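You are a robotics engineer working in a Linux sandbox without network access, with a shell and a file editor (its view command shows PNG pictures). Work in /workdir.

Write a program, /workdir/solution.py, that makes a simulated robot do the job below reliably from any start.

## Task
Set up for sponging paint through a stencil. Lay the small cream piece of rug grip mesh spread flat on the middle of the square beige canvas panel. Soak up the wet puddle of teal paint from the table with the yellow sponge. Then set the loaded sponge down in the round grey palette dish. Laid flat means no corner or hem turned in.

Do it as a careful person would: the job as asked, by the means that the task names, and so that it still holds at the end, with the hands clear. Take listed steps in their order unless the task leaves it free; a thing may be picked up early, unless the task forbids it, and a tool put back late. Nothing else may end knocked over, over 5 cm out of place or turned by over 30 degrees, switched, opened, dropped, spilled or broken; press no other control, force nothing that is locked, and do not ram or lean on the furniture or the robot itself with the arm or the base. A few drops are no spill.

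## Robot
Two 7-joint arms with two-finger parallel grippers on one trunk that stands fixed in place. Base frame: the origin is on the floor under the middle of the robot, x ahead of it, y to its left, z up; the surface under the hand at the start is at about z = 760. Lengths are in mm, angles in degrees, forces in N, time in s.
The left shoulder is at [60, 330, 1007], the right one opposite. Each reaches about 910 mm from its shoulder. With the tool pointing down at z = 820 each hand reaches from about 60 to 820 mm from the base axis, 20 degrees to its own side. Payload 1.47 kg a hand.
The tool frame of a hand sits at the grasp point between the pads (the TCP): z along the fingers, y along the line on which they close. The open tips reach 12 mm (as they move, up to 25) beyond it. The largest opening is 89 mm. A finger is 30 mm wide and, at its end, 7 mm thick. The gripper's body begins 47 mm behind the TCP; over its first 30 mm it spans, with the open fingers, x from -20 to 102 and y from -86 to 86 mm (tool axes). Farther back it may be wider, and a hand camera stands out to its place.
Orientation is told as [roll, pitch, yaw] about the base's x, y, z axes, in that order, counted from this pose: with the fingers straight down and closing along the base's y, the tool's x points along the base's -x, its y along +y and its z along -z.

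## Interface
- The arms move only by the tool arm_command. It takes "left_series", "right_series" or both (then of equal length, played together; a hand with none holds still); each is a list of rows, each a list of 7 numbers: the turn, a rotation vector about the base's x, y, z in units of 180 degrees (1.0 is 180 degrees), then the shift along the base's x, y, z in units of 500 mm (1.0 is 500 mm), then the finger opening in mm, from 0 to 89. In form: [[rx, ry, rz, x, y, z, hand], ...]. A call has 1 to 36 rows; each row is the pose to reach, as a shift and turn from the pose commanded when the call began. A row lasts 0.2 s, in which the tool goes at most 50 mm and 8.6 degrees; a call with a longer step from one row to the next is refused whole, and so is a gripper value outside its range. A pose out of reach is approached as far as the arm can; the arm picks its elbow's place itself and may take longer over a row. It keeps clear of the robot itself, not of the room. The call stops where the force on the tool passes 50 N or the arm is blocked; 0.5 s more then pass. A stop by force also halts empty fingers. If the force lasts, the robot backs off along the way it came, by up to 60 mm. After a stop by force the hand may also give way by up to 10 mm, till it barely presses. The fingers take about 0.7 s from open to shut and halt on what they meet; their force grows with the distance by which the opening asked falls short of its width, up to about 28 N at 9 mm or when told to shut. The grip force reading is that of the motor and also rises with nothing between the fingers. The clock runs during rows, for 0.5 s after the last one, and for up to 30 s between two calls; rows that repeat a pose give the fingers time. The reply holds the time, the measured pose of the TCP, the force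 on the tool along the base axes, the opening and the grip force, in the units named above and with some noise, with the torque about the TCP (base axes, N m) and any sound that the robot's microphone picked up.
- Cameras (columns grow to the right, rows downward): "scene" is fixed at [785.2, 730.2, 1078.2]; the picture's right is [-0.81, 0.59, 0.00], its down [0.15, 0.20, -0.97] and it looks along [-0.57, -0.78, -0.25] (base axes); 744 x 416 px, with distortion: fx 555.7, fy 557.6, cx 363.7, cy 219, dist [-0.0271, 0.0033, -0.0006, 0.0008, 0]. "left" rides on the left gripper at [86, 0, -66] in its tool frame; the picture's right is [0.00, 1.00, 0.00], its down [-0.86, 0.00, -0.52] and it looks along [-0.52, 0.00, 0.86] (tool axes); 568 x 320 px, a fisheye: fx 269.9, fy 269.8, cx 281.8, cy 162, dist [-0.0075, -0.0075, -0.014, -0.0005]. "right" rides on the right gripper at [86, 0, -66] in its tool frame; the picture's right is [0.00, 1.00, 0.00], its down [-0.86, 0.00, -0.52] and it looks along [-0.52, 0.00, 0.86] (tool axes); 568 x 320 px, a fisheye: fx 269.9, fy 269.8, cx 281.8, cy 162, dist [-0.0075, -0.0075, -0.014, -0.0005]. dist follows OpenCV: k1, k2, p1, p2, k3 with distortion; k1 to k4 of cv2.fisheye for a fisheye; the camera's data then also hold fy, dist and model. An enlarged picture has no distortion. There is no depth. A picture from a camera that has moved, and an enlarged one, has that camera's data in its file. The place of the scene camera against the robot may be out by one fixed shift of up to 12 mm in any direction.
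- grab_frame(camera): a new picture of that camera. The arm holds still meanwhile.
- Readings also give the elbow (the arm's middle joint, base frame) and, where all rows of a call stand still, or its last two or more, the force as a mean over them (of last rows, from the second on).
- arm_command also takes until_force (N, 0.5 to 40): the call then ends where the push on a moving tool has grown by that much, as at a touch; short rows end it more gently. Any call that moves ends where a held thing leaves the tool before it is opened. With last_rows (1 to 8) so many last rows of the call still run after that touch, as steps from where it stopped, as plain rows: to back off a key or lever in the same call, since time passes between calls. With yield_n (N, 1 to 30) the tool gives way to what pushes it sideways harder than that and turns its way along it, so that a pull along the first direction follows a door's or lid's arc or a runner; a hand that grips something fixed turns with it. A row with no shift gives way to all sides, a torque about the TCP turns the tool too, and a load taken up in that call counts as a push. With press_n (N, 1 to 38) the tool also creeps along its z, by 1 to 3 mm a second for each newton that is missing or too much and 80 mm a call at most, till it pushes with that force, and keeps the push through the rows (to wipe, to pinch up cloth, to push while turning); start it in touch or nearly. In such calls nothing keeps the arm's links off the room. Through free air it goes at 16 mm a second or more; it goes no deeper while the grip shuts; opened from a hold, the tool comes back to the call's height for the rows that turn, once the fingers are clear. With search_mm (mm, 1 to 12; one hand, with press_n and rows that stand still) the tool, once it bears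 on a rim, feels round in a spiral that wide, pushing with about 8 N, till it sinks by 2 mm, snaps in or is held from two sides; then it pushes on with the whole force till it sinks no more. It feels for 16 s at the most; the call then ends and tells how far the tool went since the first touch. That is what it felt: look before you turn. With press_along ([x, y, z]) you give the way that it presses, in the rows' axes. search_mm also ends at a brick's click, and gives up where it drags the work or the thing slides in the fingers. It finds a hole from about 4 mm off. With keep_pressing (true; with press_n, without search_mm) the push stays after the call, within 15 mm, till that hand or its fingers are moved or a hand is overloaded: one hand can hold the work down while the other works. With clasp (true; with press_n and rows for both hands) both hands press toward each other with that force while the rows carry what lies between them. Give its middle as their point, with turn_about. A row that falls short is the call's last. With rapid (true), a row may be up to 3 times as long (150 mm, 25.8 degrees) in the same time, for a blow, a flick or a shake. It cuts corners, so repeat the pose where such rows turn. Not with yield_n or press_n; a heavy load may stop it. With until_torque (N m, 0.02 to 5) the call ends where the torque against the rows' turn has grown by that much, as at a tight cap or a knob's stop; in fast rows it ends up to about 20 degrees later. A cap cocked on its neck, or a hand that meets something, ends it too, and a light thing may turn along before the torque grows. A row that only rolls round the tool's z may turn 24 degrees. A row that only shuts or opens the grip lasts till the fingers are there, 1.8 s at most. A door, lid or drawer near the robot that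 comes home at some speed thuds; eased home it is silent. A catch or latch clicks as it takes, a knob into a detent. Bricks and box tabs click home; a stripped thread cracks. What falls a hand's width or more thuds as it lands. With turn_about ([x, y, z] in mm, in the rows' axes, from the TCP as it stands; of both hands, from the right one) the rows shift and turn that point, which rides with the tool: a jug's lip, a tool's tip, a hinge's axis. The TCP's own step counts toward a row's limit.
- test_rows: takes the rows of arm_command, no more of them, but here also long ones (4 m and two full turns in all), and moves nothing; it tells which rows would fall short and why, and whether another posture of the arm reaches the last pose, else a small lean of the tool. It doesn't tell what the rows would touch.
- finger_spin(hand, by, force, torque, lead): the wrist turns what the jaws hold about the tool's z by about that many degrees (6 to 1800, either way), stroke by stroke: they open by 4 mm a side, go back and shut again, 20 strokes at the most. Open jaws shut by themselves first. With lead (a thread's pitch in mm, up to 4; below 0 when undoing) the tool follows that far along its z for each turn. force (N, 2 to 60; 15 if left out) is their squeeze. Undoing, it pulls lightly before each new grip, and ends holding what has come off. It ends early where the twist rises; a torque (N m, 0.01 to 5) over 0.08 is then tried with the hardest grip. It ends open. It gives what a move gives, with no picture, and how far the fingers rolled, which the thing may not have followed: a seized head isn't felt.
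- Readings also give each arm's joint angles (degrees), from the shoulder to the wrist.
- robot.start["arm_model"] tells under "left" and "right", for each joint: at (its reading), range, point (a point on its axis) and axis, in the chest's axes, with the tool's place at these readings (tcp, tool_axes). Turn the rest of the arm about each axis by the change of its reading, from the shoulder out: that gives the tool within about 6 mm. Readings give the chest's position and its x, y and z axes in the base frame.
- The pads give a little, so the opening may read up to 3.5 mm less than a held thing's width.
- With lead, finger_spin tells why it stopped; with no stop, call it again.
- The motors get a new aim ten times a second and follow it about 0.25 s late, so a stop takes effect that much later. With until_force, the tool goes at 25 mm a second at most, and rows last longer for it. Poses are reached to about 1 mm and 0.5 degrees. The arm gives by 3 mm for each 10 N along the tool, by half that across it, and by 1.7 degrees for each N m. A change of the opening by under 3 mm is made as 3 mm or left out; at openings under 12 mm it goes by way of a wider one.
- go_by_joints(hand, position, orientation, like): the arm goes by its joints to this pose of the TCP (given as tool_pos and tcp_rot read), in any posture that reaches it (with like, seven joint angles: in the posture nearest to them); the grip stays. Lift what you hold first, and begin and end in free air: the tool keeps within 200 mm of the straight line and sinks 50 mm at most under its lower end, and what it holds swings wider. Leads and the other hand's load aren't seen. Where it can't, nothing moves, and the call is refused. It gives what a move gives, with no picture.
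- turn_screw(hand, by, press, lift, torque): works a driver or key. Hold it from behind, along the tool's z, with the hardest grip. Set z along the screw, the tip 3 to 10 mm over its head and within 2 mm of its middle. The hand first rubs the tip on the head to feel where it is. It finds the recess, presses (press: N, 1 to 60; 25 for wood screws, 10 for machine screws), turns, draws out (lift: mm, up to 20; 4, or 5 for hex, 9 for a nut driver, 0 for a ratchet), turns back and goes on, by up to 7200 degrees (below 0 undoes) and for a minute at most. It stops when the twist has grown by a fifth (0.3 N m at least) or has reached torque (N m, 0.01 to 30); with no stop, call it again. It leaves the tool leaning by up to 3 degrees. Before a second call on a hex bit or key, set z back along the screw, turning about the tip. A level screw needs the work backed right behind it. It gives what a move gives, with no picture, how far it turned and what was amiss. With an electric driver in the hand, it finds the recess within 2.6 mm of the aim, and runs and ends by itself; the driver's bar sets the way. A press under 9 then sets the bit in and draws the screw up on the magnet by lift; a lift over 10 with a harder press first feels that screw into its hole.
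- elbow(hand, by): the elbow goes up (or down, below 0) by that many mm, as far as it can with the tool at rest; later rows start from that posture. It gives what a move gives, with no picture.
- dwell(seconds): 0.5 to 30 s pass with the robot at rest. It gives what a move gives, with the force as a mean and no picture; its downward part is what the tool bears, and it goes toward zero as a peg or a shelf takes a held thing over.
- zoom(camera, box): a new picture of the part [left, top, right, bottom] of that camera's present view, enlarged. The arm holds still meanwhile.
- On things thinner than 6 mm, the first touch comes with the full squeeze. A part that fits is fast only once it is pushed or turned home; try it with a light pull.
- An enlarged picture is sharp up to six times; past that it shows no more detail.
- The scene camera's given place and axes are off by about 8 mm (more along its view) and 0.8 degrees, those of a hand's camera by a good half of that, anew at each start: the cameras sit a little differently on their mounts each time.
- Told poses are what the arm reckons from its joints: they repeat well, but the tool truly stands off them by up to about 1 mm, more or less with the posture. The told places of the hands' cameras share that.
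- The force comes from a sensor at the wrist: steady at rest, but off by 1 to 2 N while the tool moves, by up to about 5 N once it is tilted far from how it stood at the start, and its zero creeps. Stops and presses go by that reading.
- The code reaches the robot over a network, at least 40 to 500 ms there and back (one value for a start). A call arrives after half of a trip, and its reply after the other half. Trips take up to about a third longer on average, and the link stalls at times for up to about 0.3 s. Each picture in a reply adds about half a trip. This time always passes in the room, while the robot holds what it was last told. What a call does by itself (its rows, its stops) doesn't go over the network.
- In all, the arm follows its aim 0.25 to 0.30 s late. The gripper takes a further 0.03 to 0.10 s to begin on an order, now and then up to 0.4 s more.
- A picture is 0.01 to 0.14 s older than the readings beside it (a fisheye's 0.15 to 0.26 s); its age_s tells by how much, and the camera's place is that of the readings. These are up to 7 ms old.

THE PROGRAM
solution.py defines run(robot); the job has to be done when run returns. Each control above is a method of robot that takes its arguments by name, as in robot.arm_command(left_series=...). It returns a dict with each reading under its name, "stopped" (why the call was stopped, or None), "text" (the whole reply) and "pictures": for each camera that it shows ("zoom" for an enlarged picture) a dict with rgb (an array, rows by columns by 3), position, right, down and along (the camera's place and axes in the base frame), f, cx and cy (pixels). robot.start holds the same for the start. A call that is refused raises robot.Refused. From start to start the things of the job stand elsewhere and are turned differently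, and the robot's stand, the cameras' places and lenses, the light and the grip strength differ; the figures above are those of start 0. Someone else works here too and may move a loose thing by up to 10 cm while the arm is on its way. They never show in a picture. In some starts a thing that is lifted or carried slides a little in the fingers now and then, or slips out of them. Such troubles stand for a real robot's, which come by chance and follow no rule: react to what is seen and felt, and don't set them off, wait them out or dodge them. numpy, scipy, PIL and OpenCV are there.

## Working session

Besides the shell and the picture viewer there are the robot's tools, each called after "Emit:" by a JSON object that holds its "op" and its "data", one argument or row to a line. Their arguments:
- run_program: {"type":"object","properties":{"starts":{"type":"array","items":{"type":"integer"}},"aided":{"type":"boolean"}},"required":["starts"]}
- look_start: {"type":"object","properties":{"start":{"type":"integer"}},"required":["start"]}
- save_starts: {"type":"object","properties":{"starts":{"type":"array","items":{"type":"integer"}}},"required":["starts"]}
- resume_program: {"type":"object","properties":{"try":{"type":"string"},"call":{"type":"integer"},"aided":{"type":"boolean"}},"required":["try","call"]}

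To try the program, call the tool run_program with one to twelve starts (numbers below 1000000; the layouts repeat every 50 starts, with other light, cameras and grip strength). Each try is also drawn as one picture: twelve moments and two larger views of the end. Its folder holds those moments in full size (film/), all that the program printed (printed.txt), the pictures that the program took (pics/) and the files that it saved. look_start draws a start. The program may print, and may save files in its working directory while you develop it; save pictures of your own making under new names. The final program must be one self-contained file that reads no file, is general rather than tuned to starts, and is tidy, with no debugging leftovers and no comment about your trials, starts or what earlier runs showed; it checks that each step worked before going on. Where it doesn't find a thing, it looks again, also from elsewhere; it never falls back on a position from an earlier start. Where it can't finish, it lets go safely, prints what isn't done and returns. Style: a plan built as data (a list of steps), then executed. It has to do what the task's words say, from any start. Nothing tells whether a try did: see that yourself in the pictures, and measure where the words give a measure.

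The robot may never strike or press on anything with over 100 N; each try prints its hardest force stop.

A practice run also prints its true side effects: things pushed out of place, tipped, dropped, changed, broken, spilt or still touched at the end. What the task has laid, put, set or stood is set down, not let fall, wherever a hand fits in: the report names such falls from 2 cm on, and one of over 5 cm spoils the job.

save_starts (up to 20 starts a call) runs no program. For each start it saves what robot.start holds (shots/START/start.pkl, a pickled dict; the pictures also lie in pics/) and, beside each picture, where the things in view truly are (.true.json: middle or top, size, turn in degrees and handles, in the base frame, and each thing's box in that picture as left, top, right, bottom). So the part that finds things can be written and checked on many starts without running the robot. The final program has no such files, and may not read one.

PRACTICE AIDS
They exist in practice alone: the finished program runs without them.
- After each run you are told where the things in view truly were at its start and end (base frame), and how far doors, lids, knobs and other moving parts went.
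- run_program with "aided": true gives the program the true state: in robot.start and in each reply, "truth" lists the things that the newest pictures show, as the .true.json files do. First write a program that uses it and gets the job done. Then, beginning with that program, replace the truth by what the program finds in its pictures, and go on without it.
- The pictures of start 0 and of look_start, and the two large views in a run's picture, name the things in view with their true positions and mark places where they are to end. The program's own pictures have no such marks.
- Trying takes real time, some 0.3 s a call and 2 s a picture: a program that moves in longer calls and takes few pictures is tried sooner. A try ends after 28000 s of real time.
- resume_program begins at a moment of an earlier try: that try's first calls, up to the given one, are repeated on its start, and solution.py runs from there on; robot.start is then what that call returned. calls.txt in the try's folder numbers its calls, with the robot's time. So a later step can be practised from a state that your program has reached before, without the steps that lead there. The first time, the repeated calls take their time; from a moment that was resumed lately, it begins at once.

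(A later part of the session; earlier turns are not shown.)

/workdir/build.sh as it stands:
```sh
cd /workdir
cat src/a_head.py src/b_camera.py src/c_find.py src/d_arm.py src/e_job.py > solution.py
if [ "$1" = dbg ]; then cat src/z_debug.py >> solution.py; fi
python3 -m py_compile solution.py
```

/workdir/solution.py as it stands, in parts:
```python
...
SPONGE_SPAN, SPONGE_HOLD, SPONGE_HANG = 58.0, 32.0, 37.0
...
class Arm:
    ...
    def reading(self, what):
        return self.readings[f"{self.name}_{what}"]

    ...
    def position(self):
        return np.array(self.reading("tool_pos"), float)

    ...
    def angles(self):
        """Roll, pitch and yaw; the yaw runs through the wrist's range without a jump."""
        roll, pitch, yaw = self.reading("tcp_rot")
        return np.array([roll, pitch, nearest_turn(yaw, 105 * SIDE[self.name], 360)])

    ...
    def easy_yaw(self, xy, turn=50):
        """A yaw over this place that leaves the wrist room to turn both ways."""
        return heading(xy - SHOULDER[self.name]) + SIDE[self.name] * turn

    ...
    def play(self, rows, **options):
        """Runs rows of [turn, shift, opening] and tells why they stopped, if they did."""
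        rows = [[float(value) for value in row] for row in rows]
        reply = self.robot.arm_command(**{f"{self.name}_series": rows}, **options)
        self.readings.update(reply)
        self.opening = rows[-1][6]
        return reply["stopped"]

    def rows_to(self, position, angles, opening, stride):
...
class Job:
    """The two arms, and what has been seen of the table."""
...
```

Emit:
{"op": "run_program", "data": {
  "starts": [7100,7204,7309,7412,7516,7621,7727,7831,7935,8040,8144,8248]
}}

```text
start 7100: the program ran to its end; ended at 173 s after 96 calls; force stops 0; side effects: none; picture: runs/036_start7100/film.png
truly, at the start (base frame, mm): rug grip mesh middle [445.0, 120.0, 761.0], its own corners [[422.0, 153.0, 761.0], [411.0, 98.0, 761.0], [472.0, 86.0, 761.0], [483.0, 141.0, 761.0]], 100% lying open; canvas face top [425.0, -360.0, 764.0], turned -90.0 degrees; sponge middle [307.0, -209.0, 774.0]; palette top [450.0, 328.0, 764.0], turned 55.0 degrees; canvas panel middle [425.0, -360.0, 762.0], turned -90.0 degrees; brayer roller middle [600.0, -365.0, 775.0], turned to 0.3 degrees (shut 0.0, open 360.0); palette middle [450.0, 328.0, 769.0], turned 55.0 degrees; brayer middle [595.0, -431.0, 771.0], turned 86.0 degrees; gear stamp middle [715.0, -355.0, 773.0], turned -86.0 degrees
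truly, at the end (base frame, mm): rug grip mesh middle [423.0, -359.0, 765.0], its own corners [[451.0, -331.0, 765.0], [396.0, -330.0, 765.0], [395.0, -392.0, 765.0], [450.0, -393.0, 765.0]], 100% lying open; canvas face top [425.0, -360.0, 764.0], turned -90.0 degrees; sponge middle [450.0, 326.0, 778.0]; palette top [450.0, 328.0, 764.0], turned 55.0 degrees; canvas panel middle [425.0, -360.0, 762.0], turned -90.0 degrees; palette middle [450.0, 328.0, 769.0], turned 55.0 degrees; brayer middle [595.0, -431.0, 771.0], turned 86.0 degrees; brayer roller middle [600.0, -365.0, 775.0], turned to 0.3 degrees (shut 0.0, open 360.0)
truly, parts that move: brayer roller turns from 0 (shut) to 360 (open) degrees: 0.3 at the start, 0.3 to 0.3 on the way, 0.3 at the end; sepia ink pad lid turns from 0 (shut) to 170 (open) degrees: -0 at the start, -0 to -0 on the way, -0 at the end
done: give the wrists room to turn
done: find the things
done: pick up the mesh
done: lay the mesh flat on the middle of the canvas
done: pick up the sponge
done: soak up the puddle
done: set the sponge down in the dish
done: see that the mesh has stayed in place
done: clear the hands

start 7204: the program ran to its end; ended at 137 s after 83 calls; force stops 0; side effects: none; picture: runs/036_start7204/film.png
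truly, at the start (base frame, mm): rug grip mesh middle [395.0, 220.0, 761.0], its own corners [[372.0, 253.0, 761.0], [361.0, 198.0, 761.0], [422.0, 186.0, 761.0], [434.0, 241.0, 761.0]], 100% lying open; canvas face top [375.0, -260.0, 764.0], turned -90.0 degrees; sponge middle [326.0, -85.0, 774.0]; palette top [310.0, 395.0, 764.0], turned -141.0 degrees; palette middle [310.0, 395.0, 769.0], turned -141.0 degrees; canvas panel middle [375.0, -260.0, 762.0], turned -90.0 degrees; journal page middle [699.0, 118.0, 761.0], its own corners [[570.0, 209.0, 761.0], [581.0, 27.0, 761.0], [823.0, 37.0, 761.0], [820.0, 219.0, 761.0]], 100% lying open; craft mat middle [703.0, 110.0, 760.0], its own corners [[500.0, 362.0, 760.0], [500.0, -142.0, 760.0], [906.0, -142.0, 760.0], [906.0, 362.0, 760.0]], 100% lying open; brayer roller middle [550.0, -265.0, 775.0], turned to 0.3 degrees (shut 0.0, open 360.0); flat brush middle [614.0, 606.0, 766.0], turned -4.0 degrees; brayer middle [545.0, -331.0, 771.0], turned 86.0 degrees; narrow brush middle [609.0, 651.0, 766.0], turned 3.0 degrees; rinse jar middle [835.0, 510.0, 808.0], turned -90.0 degrees
truly, at the end (base frame, mm): rug grip mesh middle [374.0, -258.0, 765.0], its own corners [[405.0, -232.0, 765.0], [350.0, -226.0, 765.0], [342.0, -287.0, 765.0], [398.0, -294.0, 765.0]], 100% lying open; canvas face top [375.0, -260.0, 764.0], turned -90.0 degrees; sponge middle [309.0, 395.0, 778.0]; palette top [310.0, 395.0, 764.0], turned -141.0 degrees; palette middle [310.0, 395.0, 769.0], turned -141.0 degrees; brayer middle [545.0, -331.0, 771.0], turned 86.0 degrees; canvas panel middle [375.0, -260.0, 762.0], turned -90.0 degrees; flat brush middle [614.0, 606.0, 766.0], turned -4.0 degrees; narrow brush middle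 [609.0, 651.0, 766.0], turned 3.0 degrees; heat tool middle [646.0, -675.0, 788.0], turned -90.0 degrees
truly, parts that move: brayer roller turns from 0 (shut) to 360 (open) degrees: 0.3 at the start, 0.3 to 0.3 on the way, 0.3 at the end; white paint flip lid turns from 0 (shut) to 160 (open) degrees: -0 at the start, -0 to -0 on the way, -0 at the end; teal paint flip lid turns from 0 (shut) to 160 (open) degrees: -0 at the start, -0 to -0 on the way, -0 at the end; sepia ink pad lid turns from 0 (shut) to 170 (open) degrees: -0 at the start, -0 to -0 on the way, -0 at the end
done: give the wrists room to turn
done: find the things
done: pick up the mesh
done: lay the mesh flat on the middle of the canvas
done: pick up the sponge
done: soak up the puddle
done: set the sponge down in the dish
done: see that the mesh has stayed in place
done: clear the hands

start 7309: the program ran to its end; ended at 139 s after 83 calls; force stops 0; side effects: none; picture: runs/036_start7309/film.png
truly, at the start (base frame, mm): rug grip mesh middle [495.0, 170.0, 761.0], its own corners [[472.0, 203.0, 761.0], [461.0, 148.0, 761.0], [522.0, 136.0, 761.0], [533.0, 191.0, 761.0]], 100% lying open; canvas face top [475.0, -310.0, 764.0], turned -90.0 degrees; sponge middle [365.0, -88.0, 774.0]; palette top [397.0, 530.0, 764.0], turned -116.0 degrees; canvas panel middle [475.0, -310.0, 762.0], turned -90.0 degrees; brayer roller middle [650.0, -315.0, 775.0], turned to 0.3 degrees (shut 0.0, open 360.0); palette middle [397.0, 530.0, 769.0], turned -116.0 degrees; brayer middle [645.0, -381.0, 771.0], turned 86.0 degrees
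truly, at the end (base frame, mm): rug grip mesh middle [477.0, -307.0, 765.0], its own corners [[503.0, -277.0, 765.0], [448.0, -279.0, 765.0], [450.0, -342.0, 765.0], [506.0, -339.0, 765.0]], 100% lying open; canvas face top [475.0, -310.0, 764.0], turned -90.0 degrees; sponge middle [398.0, 526.0, 778.0]; palette top [397.0, 530.0, 764.0], turned -116.0 degrees; palette middle [397.0, 530.0, 769.0], turned -116.0 degrees; canvas panel middle [475.0, -310.0, 762.0], turned -90.0 degrees
truly, parts that move: brayer roller turns from 0 (shut) to 360 (open) degrees: 0.3 at the start, 0.3 to 0.3 on the way, 0.3 at the end; sepia ink pad lid turns from 0 (shut) to 170 (open) degrees: -0 at the start, -0 to -0 on the way, -0 at the end
done: give the wrists room to turn
done: find the things
done: pick up the mesh
done: lay the mesh flat on the middle of the canvas
done: pick up the sponge
done: soak up the puddle
done: set the sponge down in the dish
done: see that the mesh has stayed in place
done: clear the hands

start 7412: the program ran to its end; ended at 167 s after 97 calls; force stops 0; side effects: none; picture: runs/036_start7412/film.png
truly, at the start (base frame, mm): rug grip mesh middle [445.0, 220.0, 761.0], its own corners [[422.0, 253.0, 761.0], [411.0, 198.0, 761.0], [472.0, 186.0, 761.0], [484.0, 241.0, 761.0]], 100% lying open; canvas face top [425.0, -260.0, 764.0], turned -90.0 degrees; sponge middle [312.0, -215.0, 774.0]; palette top [426.0, 375.0, 764.0], turned 56.0 degrees; palette middle [426.0, 375.0, 769.0], turned 56.0 degrees; canvas panel middle [425.0, -260.0, 762.0], turned -90.0 degrees; brayer roller middle [600.0, -265.0, 775.0], turned to 0.3 degrees (shut 0.0, open 360.0); brayer middle [595.0, -331.0, 771.0], turned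 86.0 degrees; journal page middle [749.0, 118.0, 761.0], its own corners [[620.0, 209.0, 761.0], [631.0, 27.0, 761.0], [873.0, 37.0, 761.0], [870.0, 219.0, 761.0]], 100% lying open; craft mat middle [753.0, 110.0, 760.0], its own corners [[550.0, 362.0, 760.0], [550.0, -142.0, 760.0], [956.0, -142.0, 760.0], [956.0, 362.0, 760.0]], 100% lying open; gear stamp middle [715.0, -255.0, 773.0], turned -86.0 degrees; clock stamp middle [710.0, -330.0, 773.0], turned -97.0 degrees
truly, at the end (base frame, mm): rug grip mesh middle [428.0, -263.0, 765.0], its own corners [[453.0, -232.0, 765.0], [398.0, -236.0, 765.0], [402.0, -298.0, 765.0], [458.0, -295.0, 765.0]], 100% lying open; canvas face top [425.0, -260.0, 764.0], turned -90.0 degrees; sponge middle [429.0, 376.0, 778.0]; palette top [426.0, 375.0, 764.0], turned 56.0 degrees; palette middle [426.0, 375.0, 769.0], turned 56.0 degrees; canvas panel middle [425.0, -260.0, 762.0], turned -90.0 degrees; brayer middle [595.0, -331.0, 771.0], turned 86.0 degrees
truly, parts that move: brayer roller turns from 0 (shut) to 360 (open) degrees: 0.3 at the start, 0.3 to 0.3 on the way, 0.3 at the end; white paint flip lid turns from 0 (shut) to 160 (open) degrees: -0 at the start, -0 to -0 on the way, -0 at the end; teal paint flip lid turns from 0 (shut) to 160 (open) degrees: -0 at the start, -0 to -0 on the way, -0 at the end; sepia ink pad lid turns from 0 (shut) to 170 (open) degrees: -0 at the start, -0 to -0 on the way, -0 at the end
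done: give the wrists room to turn
done: find the things
done: pick up the mesh
done: lay the mesh flat on the middle of the canvas
done: pick up the sponge
done: soak up the puddle
done: set the sponge down in the dish
done: see that the mesh has stayed in place
done: clear the hands

start 7516: the program ran to its end; ended at 174 s after 120 calls; force stops 0; side effects: none; picture: runs/036_start7516/film.png
truly, at the start (base frame, mm): rug grip mesh middle [445.0, 120.0, 761.0], its own corners [[422.0, 153.0, 761.0], [411.0, 98.0, 761.0], [472.0, 86.0, 761.0], [483.0, 141.0, 761.0]], 100% lying open; canvas face top [425.0, -360.0, 764.0], turned -90.0 degrees; sponge middle [313.0, -339.0, 774.0]; palette top [349.0, 288.0, 764.0], turned 159.0 degrees; canvas panel middle [425.0, -360.0, 762.0], turned -90.0 degrees; brayer roller middle [600.0, -365.0, 775.0], turned to 0.3 degrees (shut 0.0, open 360.0); palette middle [349.0, 288.0, 769.0], turned 159.0 degrees; brayer middle [595.0, -431.0, 771.0], turned 86.0 degrees
truly, at the end (base frame, mm): rug grip mesh middle [422.0, -357.0, 765.0], its own corners [[454.0, -333.0, 765.0], [399.0, -324.0, 765.0], [389.0, -386.0, 765.0], [444.0, -395.0, 765.0]], 100% lying open; canvas face top [425.0, -360.0, 764.0], turned -90.0 degrees; sponge middle [360.0, -28.0, 774.0]; palette top [349.0, 288.0, 764.0], turned 159.0 degrees; canvas panel middle [425.0, -360.0, 762.0], turned -90.0 degrees; palette middle [349.0, 288.0, 769.0], turned 159.0 degrees; brayer middle [595.0, -431.0, 771.0], turned 86.0 degrees; brayer roller middle [600.0, -365.0, 775.0], turned to 0.3 degrees (shut 0.0, open 360.0)
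truly, parts that move: brayer roller turns from 0 (shut) to 360 (open) degrees: 0.3 at the start, 0.3 to 0.3 on the way, 0.3 at the end; white paint flip lid turns from 0 (shut) to 160 (open) degrees: -0 at the start, -0 to -0 on the way, -0 at the end; teal paint flip lid turns from 0 (shut) to 160 (open) degrees: -0 at the start, -0 to -0 on the way, -0 at the end; sepia ink pad lid turns from 0 (shut) to 170 (open) degrees: -0 at the start, -0 to -0 on the way, -0 at the end
done: give the wrists room to turn
done: find the things
done: pick up the mesh
done: lay the mesh flat on the middle of the canvas
done: pick up the sponge
done: soak up the puddle
setback: set the sponge down in the dish: the right arm cannot reach [347. 288. 832.]
done: pick up the sponge
setback: set the sponge down in the dish: the right arm cannot reach [347. 288. 832.]
done: pick up the sponge
setback: set the sponge down in the dish: the right arm cannot reach [347. 288. 832.]
done: pick up the sponge
setback: set the sponge down in the dish: the right arm cannot reach [347. 288. 832.]
done: pick up the sponge
setback: set the sponge down in the dish: the right arm cannot reach [347. 288. 832.]
done: pick up the sponge
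setback: set the sponge down in the dish: the right arm cannot reach [347. 288. 832.]
while letting go: the right arm cannot reach [347. 288. 832.]
not done or not confirmed: set the sponge down in the dish; see that the mesh has stayed in place; clear the hands

start 7621: the program ran to its end; ended at 213 s after 99 calls; force stops 0; side effects: none; picture: runs/036_start7621/film.png
truly, at the start (base frame, mm): rug grip mesh middle [445.0, 120.0, 761.0], its own corners [[422.0, 153.0, 761.0], [411.0, 98.0, 761.0], [472.0, 86.0, 761.0], [483.0, 141.0, 761.0]], 100% lying open; canvas face top [425.0, -360.0, 764.0], turned -90.0 degrees; sponge middle [352.0, -203.0, 774.0]; palette top [372.0, 316.0, 764.0], turned -9.0 degrees; canvas panel middle [425.0, -360.0, 762.0], turned -90.0 degrees; palette middle [372.0, 316.0, 769.0], turned -9.0 degrees; brayer roller middle [600.0, -365.0, 775.0], turned to 0.3 degrees (shut 0.0, open 360.0); journal page middle [749.0, 18.0, 761.0], its own corners [[620.0, 109.0, 761.0], [631.0, -73.0, 761.0], [873.0, -63.0, 761.0], [870.0, 119.0, 761.0]], 100% lying open; craft mat middle [753.0, 10.0, 760.0], its own corners [[550.0, 262.0, 760.0], [550.0, -242.0, 760.0], [956.0, -242.0, 760.0], [956.0, 262.0, 760.0]], 100% lying open; brayer middle [595.0, -431.0, 771.0], turned 86.0 degrees
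truly, at the end (base frame, mm): rug grip mesh middle [427.0, -358.0, 765.0], its own corners [[454.0, -329.0, 765.0], [399.0, -329.0, 765.0], [399.0, -392.0, 765.0], [455.0, -392.0, 765.0]], 100% lying open; canvas face top [425.0, -360.0, 764.0], turned -90.0 degrees; sponge middle [370.0, 316.0, 778.0]; palette top [372.0, 316.0, 764.0], turned -9.0 degrees; canvas panel middle [425.0, -360.0, 762.0], turned -90.0 degrees; palette middle [372.0, 316.0, 769.0], turned -9.0 degrees; brayer middle [595.0, -431.0, 771.0], turned 86.0 degrees; brayer roller middle [600.0, -365.0, 775.0], turned to 0.3 degrees (shut 0.0, open 360.0)
truly, parts that move: brayer roller turns from 0 (shut) to 360 (open) degrees: 0.3 at the start, 0.3 to 0.3 on the way, 0.3 at the end; white paint flip lid turns from 0 (shut) to 160 (open) degrees: -0 at the start, -0 to -0 on the way, -0 at the end; teal paint flip lid turns from 0 (shut) to 160 (open) degrees: -0 at the start, -0 to -0 on the way, -0 at the end; sepia ink pad lid turns from 0 (shut) to 170 (open) degrees: -0 at the start, -0 to -0 on the way, -0 at the end
done: give the wrists room to turn
done: find the things
done: pick up the mesh
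done: lay the mesh flat on the middle of the canvas
done: pick up the sponge
done: soak up the puddle
done: set the sponge down in the dish
done: see that the mesh has stayed in place
done: clear the hands

start 7727: the program ran to its end; ended at 153 s after 99 calls; force stops 0; side effects: none; picture: runs/036_start7727/film.png
truly, at the start (base frame, mm): rug grip mesh middle [495.0, 220.0, 761.0], its own corners [[472.0, 253.0, 761.0], [461.0, 198.0, 761.0], [522.0, 186.0, 761.0], [534.0, 241.0, 761.0]], 100% lying open; canvas face top [475.0, -260.0, 764.0], turned -90.0 degrees; sponge middle [366.0, -114.0, 774.0]; palette top [422.0, 494.0, 764.0], turned -50.0 degrees; canvas panel middle [475.0, -260.0, 762.0], turned -90.0 degrees; palette middle [422.0, 494.0, 769.0], turned -50.0 degrees; brayer roller middle [650.0, -265.0, 775.0], turned to 0.3 degrees (shut 0.0, open 360.0)
truly, at the end (base frame, mm): rug grip mesh middle [478.0, -260.0, 765.0], its own corners [[510.0, -235.0, 765.0], [455.0, -227.0, 765.0], [446.0, -289.0, 765.0], [501.0, -297.0, 765.0]], 100% lying open; canvas face top [475.0, -260.0, 764.0], turned -90.0 degrees; sponge middle [425.0, 491.0, 778.0]; palette top [422.0, 494.0, 764.0], turned -50.0 degrees; palette middle [422.0, 494.0, 769.0], turned -50.0 degrees; canvas panel middle [475.0, -260.0, 762.0], turned -90.0 degrees
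truly, parts that move: brayer roller turns from 0 (shut) to 360 (open) degrees: 0.3 at the start, 0.3 to 0.3 on the way, 0.3 at the end; white paint flip lid turns from 0 (shut) to 160 (open) degrees: -0 at the start, -0 to -0 on the way, -0 at the end; teal paint flip lid turns from 0 (shut) to 160 (open) degrees: -0 at the start, -0 to -0 on the way, -0 at the end; sepia ink pad lid turns from 0 (shut) to 170 (open) degrees: -0 at the start, -0 to -0 on the way, -0 at the end
done: give the wrists room to turn
done: find the things
done: pick up the mesh
done: lay the mesh flat on the middle of the canvas
done: pick up the sponge
done: soak up the puddle
done: set the sponge down in the dish
done: see that the mesh has stayed in place
done: clear the hands

start 7831: the program ran to its end; ended at 149 s after 85 calls; force stops 0; side effects: none; picture: runs/036_start7831/film.png
truly, at the start (base frame, mm): rug grip mesh middle [445.0, 170.0, 761.0], its own corners [[422.0, 203.0, 761.0], [411.0, 148.0, 761.0], [472.0, 136.0, 761.0], [483.0, 191.0, 761.0]], 100% lying open; canvas face top [425.0, -310.0, 764.0], turned -90.0 degrees; sponge middle [509.0, -69.0, 774.0]; palette top [371.0, 366.0, 764.0], turned 116.0 degrees; canvas panel middle [425.0, -310.0, 762.0], turned -90.0 degrees; palette middle [371.0, 366.0, 769.0], turned 116.0 degrees; brayer roller middle [600.0, -315.0, 775.0], turned to 0.3 degrees (shut 0.0, open 360.0); brayer middle [595.0, -381.0, 771.0], turned 86.0 degrees; journal page middle [749.0, 68.0, 761.0], its own corners [[620.0, 159.0, 761.0], [631.0, -23.0, 761.0], [873.0, -13.0, 761.0], [870.0, 169.0, 761.0]], 100% lying open; gear stamp middle [715.0, -305.0, 773.0], turned -86.0 degrees; craft mat middle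 [753.0, 60.0, 760.0], its own corners [[550.0, 312.0, 760.0], [550.0, -192.0, 760.0], [956.0, -192.0, 760.0], [956.0, 312.0, 760.0]], 100% lying open; clock stamp middle [710.0, -380.0, 773.0], turned -97.0 degrees
truly, at the end (base frame, mm): rug grip mesh middle [428.0, -310.0, 765.0], its own corners [[456.0, -280.0, 765.0], [400.0, -281.0, 765.0], [401.0, -343.0, 765.0], [457.0, -343.0, 765.0]], 100% lying open; canvas face top [425.0, -310.0, 764.0], turned -90.0 degrees; sponge middle [371.0, 363.0, 778.0]; palette top [371.0, 366.0, 764.0], turned 116.0 degrees; palette middle [371.0, 366.0, 769.0], turned 116.0 degrees; canvas panel middle [425.0, -310.0, 762.0], turned -90.0 degrees; brayer middle [595.0, -381.0, 771.0], turned 86.0 degrees
truly, parts that move: brayer roller turns from 0 (shut) to 360 (open) degrees: 0.3 at the start, 0.3 to 0.3 on the way, 0.3 at the end; white paint flip lid turns from 0 (shut) to 160 (open) degrees: -0 at the start, -0 to -0 on the way, -0 at the end; teal paint flip lid turns from 0 (shut) to 160 (open) degrees: -0 at the start, -0 to -0 on the way, -0 at the end; sepia ink pad lid turns from 0 (shut) to 170 (open) degrees: -0 at the start, -0 to -0 on the way, -0 at the end
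done: give the wrists room to turn
done: find the things
done: pick up the mesh
done: lay the mesh flat on the middle of the canvas
done: pick up the sponge
done: soak up the puddle
done: set the sponge down in the dish
done: see that the mesh has stayed in place
done: clear the hands

start 7935: the program ran to its end; ended at 152 s after 98 calls; force stops 0; side effects: none; picture: runs/036_start7935/film.png
truly, at the start (base frame, mm): rug grip mesh middle [495.0, 170.0, 761.0], its own corners [[472.0, 203.0, 761.0], [461.0, 148.0, 761.0], [522.0, 136.0, 761.0], [533.0, 191.0, 761.0]], 100% lying open; canvas face top [475.0, -310.0, 764.0], turned -90.0 degrees; sponge middle [378.0, -138.0, 774.0]; palette top [392.0, 390.0, 764.0], turned -16.0 degrees; canvas panel middle [475.0, -310.0, 762.0], turned -90.0 degrees; palette middle [392.0, 390.0, 769.0], turned -16.0 degrees; brayer roller middle [650.0, -315.0, 775.0], turned to 0.3 degrees (shut 0.0, open 360.0); brayer middle [645.0, -381.0, 771.0], turned 86.0 degrees; gear stamp middle [765.0, -305.0, 773.0], turned -86.0 degrees
truly, at the end (base frame, mm): rug grip mesh middle [480.0, -309.0, 765.0], its own corners [[506.0, -279.0, 765.0], [451.0, -282.0, 765.0], [453.0, -344.0, 765.0], [509.0, -342.0, 765.0]], 100% lying open; canvas face top [475.0, -310.0, 764.0], turned -90.0 degrees; sponge middle [391.0, 388.0, 778.0]; palette top [392.0, 390.0, 764.0], turned -16.0 degrees; palette middle [392.0, 390.0, 769.0], turned -16.0 degrees; canvas panel middle [475.0, -310.0, 762.0], turned -90.0 degrees
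truly, parts that move: brayer roller turns from 0 (shut) to 360 (open) degrees: 0.3 at the start, 0.3 to 0.3 on the way, 0.3 at the end; white paint flip lid turns from 0 (shut) to 160 (open) degrees: -0 at the start, -0 to -0 on the way, -0 at the end; teal paint flip lid turns from 0 (shut) to 160 (open) degrees: -0 at the start, -0 to -0 on the way, -0 at the end; sepia ink pad lid turns from 0 (shut) to 170 (open) degrees: -0 at the start, -0 to -0 on the way, -0 at the end
done: give the wrists room to turn
done: find the things
done: pick up the mesh
done: lay the mesh flat on the middle of the canvas
done: pick up the sponge
done: soak up the puddle
done: set the sponge down in the dish
done: see that the mesh has stayed in place
done: clear the hands

start 8040: the program ran to its end; ended at 151 s after 97 calls; force stops 0; side effects: none; picture: runs/036_start8040/film.png
truly, at the start (base frame, mm): rug grip mesh middle [395.0, 220.0, 761.0], its own corners [[372.0, 253.0, 761.0], [361.0, 198.0, 761.0], [422.0, 186.0, 761.0], [434.0, 241.0, 761.0]], 100% lying open; canvas face top [375.0, -260.0, 764.0], turned -90.0 degrees; sponge middle [257.0, -69.0, 774.0]; palette top [285.0, 379.0, 764.0], turned -179.0 degrees; brayer roller middle [550.0, -265.0, 775.0], turned to 0.3 degrees (shut 0.0, open 360.0); canvas panel middle [375.0, -260.0, 762.0], turned -90.0 degrees; palette middle [285.0, 379.0, 769.0], turned -179.0 degrees; gear stamp middle [665.0, -255.0, 773.0], turned -86.0 degrees; brayer middle [545.0, -331.0, 771.0], turned 86.0 degrees; clock stamp middle [660.0, -330.0, 773.0], turned -97.0 degrees; teal paint flip lid middle [822.0, -46.0, 855.0], turned to -0.0 degrees (shut 0.0, open 160.0); bottle cap middle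 [823.0, -45.0, 846.0], turned -23.0 degrees; white paint flip lid middle [831.0, -13.0, 855.0], turned to -0.0 degrees (shut 0.0, open 160.0); bottle cap middle [831.0, -12.0, 846.0], turned -13.0 degrees; craft mat middle [703.0, 110.0, 760.0], its own corners [[500.0, 362.0, 760.0], [500.0, -142.0, 760.0], [906.0, -142.0, 760.0], [906.0, 362.0, 760.0]], 100% lying open; paint bottle middle [823.0, -45.0, 805.0], turned -23.0 degrees
truly, at the end (base frame, mm): rug grip mesh middle [376.0, -263.0, 765.0], its own corners [[403.0, -232.0, 765.0], [347.0, -236.0, 765.0], [350.0, -298.0, 765.0], [406.0, -295.0, 765.0]], 100% lying open; canvas face top [375.0, -260.0, 764.0], turned -90.0 degrees; sponge middle [286.0, 376.0, 778.0]; palette top [285.0, 379.0, 764.0], turned -179.0 degrees; palette middle [285.0, 379.0, 769.0], turned -179.0 degrees; brayer middle [545.0, -331.0, 771.0], turned 86.0 degrees; canvas panel middle [375.0, -260.0, 762.0], turned -90.0 degrees; flat brush middle [614.0, 606.0, 766.0], turned -4.0 degrees; narrow brush middle [609.0, 651.0, 766.0], turned 3.0 degrees; heat tool middle [646.0, -675.0, 788.0], turned -90.0 degrees
truly, parts that move: brayer roller turns from 0 (shut) to 360 (open) degrees: 0.3 at the start, 0.3 to 0.3 on the way, 0.3 at the end; teal paint flip lid turns from 0 (shut) to 160 (open) degrees: -0 at the start, -0 to -0 on the way, -0 at the end; white paint flip lid turns from 0 (shut) to 160 (open) degrees: -0 at the start, -0 to -0 on the way, -0 at the end; sepia ink pad lid turns from 0 (shut) to 170 (open) degrees: -0 at the start, -0 to -0 on the way, -0 at the end
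done: give the wrists room to turn
done: find the things
done: pick up the mesh
done: lay the mesh flat on the middle of the canvas
done: pick up the sponge
done: soak up the puddle
done: set the sponge down in the dish
done: see that the mesh has stayed in place
done: clear the hands

start 8144: the program ran to its end; ended at 139 s after 82 calls; force stops 0; side effects: none; picture: runs/036_start8144/film.png
truly, at the start (base frame, mm): rug grip mesh middle [445.0, 120.0, 761.0], its own corners [[422.0, 153.0, 761.0], [411.0, 98.0, 761.0], [472.0, 86.0, 761.0], [483.0, 141.0, 761.0]], 100% lying open; canvas face top [425.0, -360.0, 764.0], turned -90.0 degrees; sponge middle [494.0, -82.0, 774.0]; palette top [344.0, 367.0, 764.0], turned 90.0 degrees; canvas panel middle [425.0, -360.0, 762.0], turned -90.0 degrees; brayer roller middle [600.0, -365.0, 775.0], turned to 0.3 degrees (shut 0.0, open 360.0); palette middle [344.0, 367.0, 769.0], turned 90.0 degrees; brayer middle [595.0, -431.0, 771.0], turned 86.0 degrees; gear stamp middle [715.0, -355.0, 773.0], turned -86.0 degrees
truly, at the end (base frame, mm): rug grip mesh middle [425.0, -359.0, 765.0], its own corners [[453.0, -330.0, 765.0], [398.0, -330.0, 765.0], [397.0, -392.0, 765.0], [453.0, -393.0, 765.0]], 100% lying open; canvas face top [425.0, -360.0, 764.0], turned -90.0 degrees; sponge middle [345.0, 367.0, 778.0]; palette top [344.0, 367.0, 764.0], turned 90.0 degrees; palette middle [344.0, 367.0, 769.0], turned 90.0 degrees; canvas panel middle [425.0, -360.0, 762.0], turned -90.0 degrees; brayer middle [595.0, -431.0, 771.0], turned 86.0 degrees; brayer roller middle [600.0, -365.0, 775.0], turned to 0.3 degrees (shut 0.0, open 360.0)
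truly, parts that move: brayer roller turns from 0 (shut) to 360 (open) degrees: 0.3 at the start, 0.3 to 0.3 on the way, 0.3 at the end; white paint flip lid turns from 0 (shut) to 160 (open) degrees: -0 at the start, -0 to -0 on the way, -0 at the end; teal paint flip lid turns from 0 (shut) to 160 (open) degrees: -0 at the start, -0 to -0 on the way, -0 at the end; sepia ink pad lid turns from 0 (shut) to 170 (open) degrees: -0 at the start, -0 to -0 on the way, -0 at the end
done: give the wrists room to turn
done: find the things
done: pick up the mesh
done: lay the mesh flat on the middle of the canvas
done: pick up the sponge
done: soak up the puddle
done: set the sponge down in the dish
done: see that the mesh has stayed in place
done: clear the hands

start 8248: the program ran to its end; ended at 147 s after 83 calls; force stops 0; side effects: none; picture: runs/036_start8248/film.png
truly, at the start (base frame, mm): rug grip mesh middle [445.0, 170.0, 761.0], its own corners [[422.0, 203.0, 761.0], [411.0, 148.0, 761.0], [472.0, 136.0, 761.0], [483.0, 191.0, 761.0]], 100% lying open; canvas face top [425.0, -310.0, 764.0], turned -90.0 degrees; sponge middle [382.0, -114.0, 774.0]; palette top [380.0, 314.0, 764.0], turned -112.0 degrees; palette middle [380.0, 314.0, 769.0], turned -112.0 degrees; canvas panel middle [425.0, -310.0, 762.0], turned -90.0 degrees; brayer roller middle [600.0, -315.0, 775.0], turned to 0.3 degrees (shut 0.0, open 360.0); brayer middle [595.0, -381.0, 771.0], turned 86.0 degrees; journal page middle [749.0, 68.0, 761.0], its own corners [[620.0, 159.0, 761.0], [631.0, -23.0, 761.0], [873.0, -13.0, 761.0], [870.0, 169.0, 761.0]], 100% lying open; craft mat middle [753.0, 60.0, 760.0], its own corners [[550.0, 312.0, 760.0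], [550.0, -192.0, 760.0], [956.0, -192.0, 760.0], [956.0, 312.0, 760.0]], 100% lying open; gear stamp middle [715.0, -305.0, 773.0], turned -86.0 degrees
truly, at the end (base frame, mm): rug grip mesh middle [422.0, -307.0, 765.0], its own corners [[453.0, -282.0, 765.0], [398.0, -275.0, 765.0], [390.0, -337.0, 765.0], [445.0, -344.0, 765.0]], 100% lying open; canvas face top [425.0, -310.0, 764.0], turned -90.0 degrees; sponge middle [380.0, 314.0, 778.0]; palette top [380.0, 314.0, 764.0], turned -112.0 degrees; palette middle [380.0, 314.0, 769.0], turned -112.0 degrees; canvas panel middle [425.0, -310.0, 762.0], turned -90.0 degrees; brayer middle [595.0, -381.0, 771.0], turned 86.0 degrees
truly, parts that move: brayer roller turns from 0 (shut) to 360 (open) degrees: 0.3 at the start, 0.3 to 0.3 on the way, 0.3 at the end; white paint flip lid turns from 0 (shut) to 160 (open) degrees: -0 at the start, -0 to -0 on the way, -0 at the end; teal paint flip lid turns from 0 (shut) to 160 (open) degrees: -0 at the start, -0 to -0 on the way, -0 at the end; sepia ink pad lid turns from 0 (shut) to 170 (open) degrees: -0 at the start, -0 to -0 on the way, -0 at the end
done: give the wrists room to turn
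done: find the things
done: pick up the mesh
done: lay the mesh flat on the middle of the canvas
done: pick up the sponge
done: soak up the puddle
done: set the sponge down in the dish
done: see that the mesh has stayed in place
done: clear the hands
```

View /workdir/runs/036_start7516/film.png

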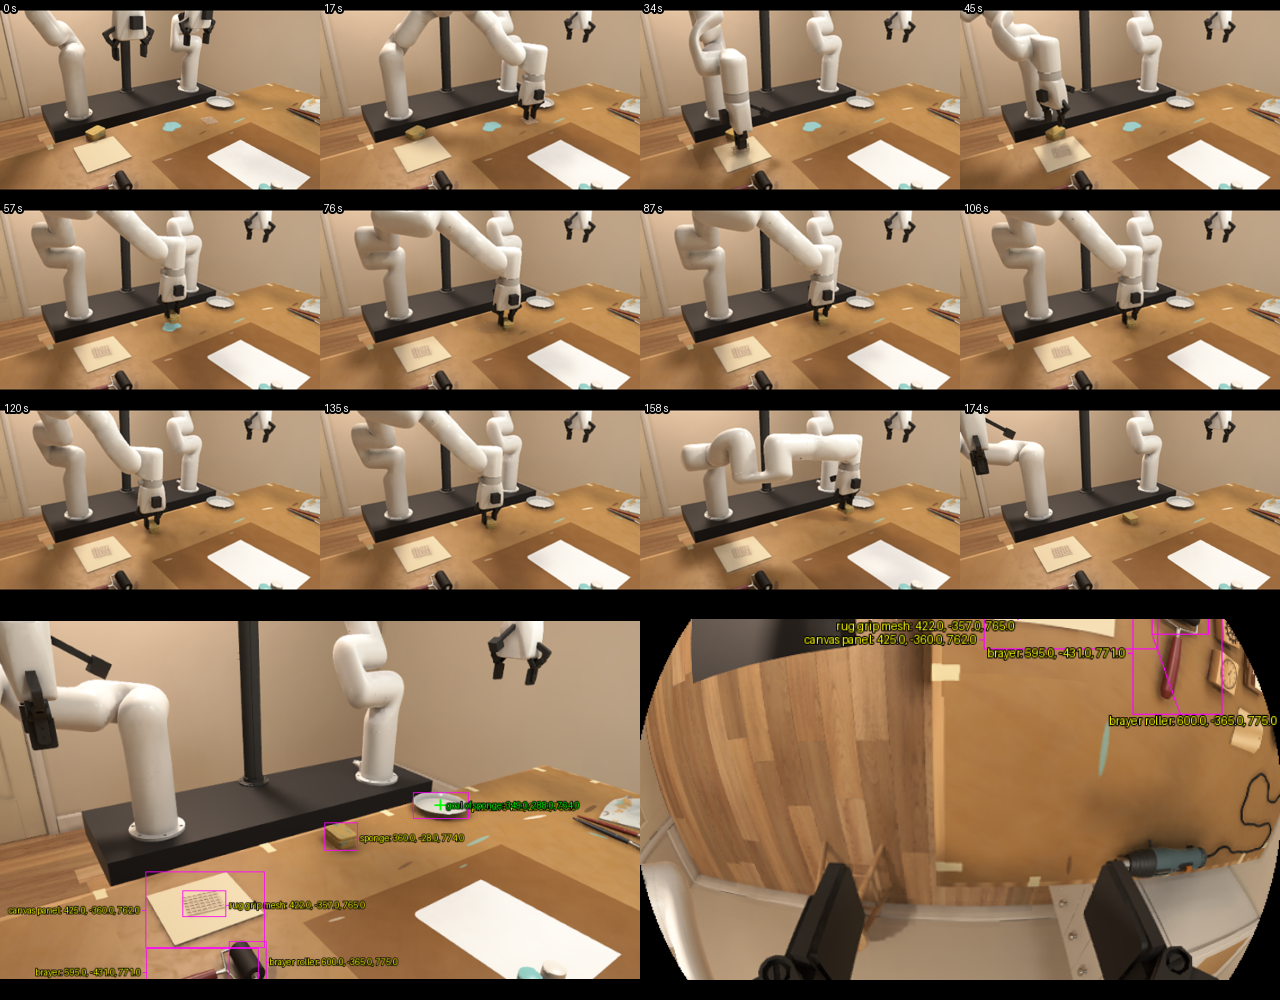

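```bash
cd /workdir; sed -n 72,120p runs/036_start7516/calls.txt | tr '\n' ';'; echo; ls -d runs/*start16 runs/*start*[16]6; cat runs/032_start5945/solution.py | tail -32
```

```text
72 119.7 s arm_command;73 125.1 s arm_command;74 126.4 s arm_command;75 131.8 s arm_command;76 134.9 s arm_command;77 136.3 s arm_command;78 137.9 s arm_command;79 138.0 s grab_frame;80 140.5 s arm_command;81 140.6 s grab_frame;82 142.1 s arm_command;83 143.0 s arm_command;84 143.8 s arm_command;85 143.9 s grab_frame;86 144.1 s grab_frame;87 144.9 s arm_command;88 145.8 s arm_command;89 146.6 s arm_command;90 146.7 s grab_frame;91 146.9 s grab_frame;92 147.8 s arm_command;93 148.6 s arm_command;94 149.4 s arm_command;95 149.5 s grab_frame;96 149.7 s grab_frame;97 150.6 s arm_command;98 151.4 s arm_command;99 152.3 s arm_command;100 152.4 s grab_frame;101 152.5 s grab_frame;102 153.4 s arm_command;103 154.3 s arm_command;104 155.1 s arm_command;105 155.2 s grab_frame;106 155.3 s grab_frame;107 156.2 s arm_command;108 157.1 s arm_command;109 157.9 s arm_command;110 158.0 s grab_frame;111 158.9 s arm_command;112 159.8 s arm_command;113 160.6 s arm_command;114 162.7 s arm_command;115 163.9 s arm_command;116 166.0 s arm_command;117 168.0 s arm_command;118 169.5 s arm_command;119 170.3 s arm_command;120 173.9 s arm_command;
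runs/013_start16
runs/013_start16
runs/028_start16
runs/028_start16
runs/036_start7516
            if not step.check(job):
                raise Trouble("the check failed")
            print(f"done: {step.name}")
            to_do, shaken = to_do[1:], False
        except (Trouble, robot.Refused) as trouble:
            print(f"setback: {step.name}: {trouble}")
            setbacks[step.name] += 1
            if setbacks[step.name] <= MOST_SETBACKS:
                to_do = step.remedy + to_do
            shaken = True
    if to_do:
        for action in GIVING_UP:
            try:
                action(job)
            except (Trouble, robot.Refused) as trouble:
                print(f"while letting go: {trouble}")
        print("not done or not confirmed: " + "; ".join(step.name for step in to_do))


def run(robot):
    job = Job(robot); R, L = job.arms["right"], job.arms["left"]
    def state(t):
        print(t, *[f"{a.name} {a.position.round()} {a.angles.round()} elbow {np.round(a.reading('elbow'))} j {np.round(a.reading('joint angles'))}" for a in (R, L)], sep="\n   ")
    state("stuck")
    print({n: [j["range"] for j in robot.start["arm_model"][n]["joints"]] for n in ("left",)} if "arm_model" in robot.start and isinstance(robot.start["arm_model"]["left"], dict) and "joints" in robot.start["arm_model"]["left"] else str(robot.start.get("arm_model"))[:500])
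    rows = [[float(v) for v in r] for r in R.rows_to(np.array([442., 217, 910]), np.array([0, 0, R.yaw]), OPEN, 42)]
    print(robot.test_rows(right_series=rows)["text"][:600])
    print(robot.arm_command(right_series=rows)["text"][:300])
    r = robot.elbow(hand="left", by=200); L.readings.update(r); print(r["text"][:200]); state("elbow up")
    try:
        R.travel(np.array([442., 217]), 910, R.yaw); state("reached")
    except Trouble as e: print(e)
```

```bash
cd /workdir && sh build.sh && cat >> solution.py <<'E'


def run(robot):
    job = Job(robot); R, L = job.arms["right"], job.arms["left"]
    R.opening = SPONGE_HOLD; R.load = "sponge"
    def state(t, arms=(R,)):
        print(t, *[f"{a.name} {a.position.round()} {a.angles.round()} elbow {np.round(a.reading('elbow'))} j {np.round(a.reading('joint angles'))}" for a in arms], sep=" | ")
    state("before", (R, L))
    xy = np.array([347., 288])
    def test(yaw):
        rows = [[float(v) for v in r] for r in R.rows_to(np.array([*xy, 832]), np.array([0, 0, yaw]), R.opening, 25)]
        print("TEST yaw", round(yaw), robot.test_rows(right_series=rows)["text"][:420])
        return rows
    for turn in (20, 90, 140, 180): test(R.easy_yaw(xy, turn))
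    rows = test(R.easy_yaw(xy))
    p0, y0 = R.position, R.yaw
    for part in np.linspace(0.2, 1, 5):
        R.play(R.rows_to(p0 + (np.array([*xy, 832]) - p0) * part, np.array([0, 0, y0 + (R.easy_yaw(xy) - y0) * part]), R.opening, 25))
        state(f"{part:.1f}")
    print(R.readings["text"][:400])
    test(R.easy_yaw(xy))
E
python3 -m py_compile solution.py
```

```text
(no output)
```

Emit:
{"op": "resume_program", "data": {
  "try": "036_start7516",
  "call": 81
}}

```text
start 7516: the program ran to its end; ended at 146 s after 11 calls; force stops 0; side effects: sponge is still touched; picture: runs/037_start7516/film.png
truly, at the start (base frame, mm): rug grip mesh middle [445.0, 120.0, 761.0], its own corners [[422.0, 153.0, 761.0], [411.0, 98.0, 761.0], [472.0, 86.0, 761.0], [483.0, 141.0, 761.0]], 100% lying open; canvas face top [425.0, -360.0, 764.0], turned -90.0 degrees; sponge middle [313.0, -339.0, 774.0]; palette top [349.0, 288.0, 764.0], turned 159.0 degrees; canvas panel middle [425.0, -360.0, 762.0], turned -90.0 degrees; brayer roller middle [600.0, -365.0, 775.0], turned to 0.3 degrees (shut 0.0, open 360.0); palette middle [349.0, 288.0, 769.0], turned 159.0 degrees; brayer middle [595.0, -431.0, 771.0], turned 86.0 degrees
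truly, at the end (base frame, mm): rug grip mesh middle [422.0, -357.0, 765.0], its own corners [[454.0, -333.0, 765.0], [399.0, -324.0, 765.0], [389.0, -386.0, 765.0], [444.0, -395.0, 765.0]], 100% lying open; canvas face top [425.0, -360.0, 764.0], turned -90.0 degrees; sponge middle [414.0, 120.0, 806.0]; palette top [349.0, 288.0, 764.0], turned 159.0 degrees; palette middle [349.0, 288.0, 769.0], turned 159.0 degrees; journal page middle [749.0, 18.0, 761.0], its own corners [[620.0, 109.0, 761.0], [631.0, -73.0, 761.0], [873.0, -63.0, 761.0], [870.0, 119.0, 761.0]], 100% lying open; craft mat middle [753.0, 10.0, 760.0], its own corners [[550.0, 262.0, 760.0], [550.0, -242.0, 760.0], [956.0, -242.0, 760.0], [956.0, 262.0, 760.0]], 100% lying open
truly, parts that move: brayer roller turns from 0 (shut) to 360 (open) degrees: 0.3 at the start, 0.3 to 0.3 on the way, 0.3 at the end; white paint flip lid turns from 0 (shut) to 160 (open) degrees: -0 at the start, -0 to -0 on the way, -0 at the end; teal paint flip lid turns from 0 (shut) to 160 (open) degrees: -0 at the start, -0 to -0 on the way, -0 at the end; sepia ink pad lid turns from 0 (shut) to 170 (open) degrees: -0 at the start, -0 to -0 on the way, -0 at the end
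before | right [444.  43. 831.] [ -0.  -0. -11.] elbow [ 275. -318. 1213.] j [ 171.  -41. -118.  109.  -43.   58.  -96.] | left [ 319.  540. 1060.] [ 0.  0. 89.] elbow [ -59.  345. 1279.] j [  -4.  -32.  -26.  128.  -14.   82. -116.]
TEST yaw 45 right hand would fall short: row 4, 5, 6, 7, 8, 9, 10, 11 (row 4: joint 1 at its end (1 is at the shoulder); short by 13.0 mm and 3.0 degrees; another posture of the arm reaches the last pose)
TEST yaw -25 right hand would fall short: row 4, 5, 6, 7, 8, 9, 10, 11 (row 4: joint 1 at its end (1 is at the shoulder); short by 14.0 mm and 0.0 degrees; another posture of the arm reaches the last pose)
TEST yaw -75 right hand would fall short: row 4, 5, 6, 7, 8, 9, 10, 11 (row 4: joint 1 at its end (1 is at the shoulder); short by 14.0 mm and 3.0 degrees; another posture of the arm reaches the last pose)
TEST yaw -115 right hand would fall short: row 5, 6, 7, 8, 9, 10, 11, 12, 13, 14 (row 5: joint 1 at its end (1 is at the shoulder); short by 12.0 mm and 5.0 degrees; another posture of the arm reaches the last pose)
TEST yaw 15 right hand would fall short: row 4, 5, 6, 7, 8, 9, 10, 11 (row 4: joint 1 at its end (1 is at the shoulder); short by 13.0 mm and 1.0 degrees; another posture of the arm reaches the last pose)
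0.2 | right [425.  92. 832.] [ 0. -0. -6.] elbow [ 300. -301. 1181.] j [ 175.  -50. -112.  103.  -52.   64.  -93.]
0.4 | right [413. 120. 832.] [ 0.  0. -2.] elbow [ 348. -301. 1074.] j [175. -76. -91.  96. -76.  88. -86.]
0.6 | right [413. 120. 832.] [ 0.  0. -2.] elbow [ 348. -301. 1075.] j [175. -76. -91.  96. -76.  88. -86.]
0.8 | right [413. 120. 832.] [ 0.  0. -2.] elbow [ 348. -301. 1075.] j [175. -76. -91.  96. -76.  88. -86.]
1.0 | right [413. 120. 832.] [ 0.  0. -2.] elbow [ 348. -301. 1075.] j [175. -76. -91.  96. -76.  88. -86.]
time_s: 145.9
left_tool_pos: [319.6, 540.3, 1059.7]
left_tcp_rot: [0.1, 0.0, 88.9]
left_ft_force: [-0.1, 0.1, 0.2]
left_ft_torque: [-0.02, 0.0, 0.01]
left_finger_gap: 88.7
left_grasp_force: 0.1
left_joint angles: [-4.0, -32.4, -26.4, 127.8, -14.0, 82.1, -115.9]
left_elbow: [-59.0, 345.0, 1280.1]
right_tool_pos: [413.1, 119.6, 831.8]
right_tcp_rot: [0.0, 0.1, -2.3]
right_ft_force: [0.1, -0.1, -0.3]
TEST yaw 15 right hand would fall short: row 1, 2, 3, 4, 5, 6, 7, 8 (row 1: joint 1 at its end (1 is at the shoulder); short by 23.0 mm and 2.0 degrees; another posture of the arm reaches the last pose)
```

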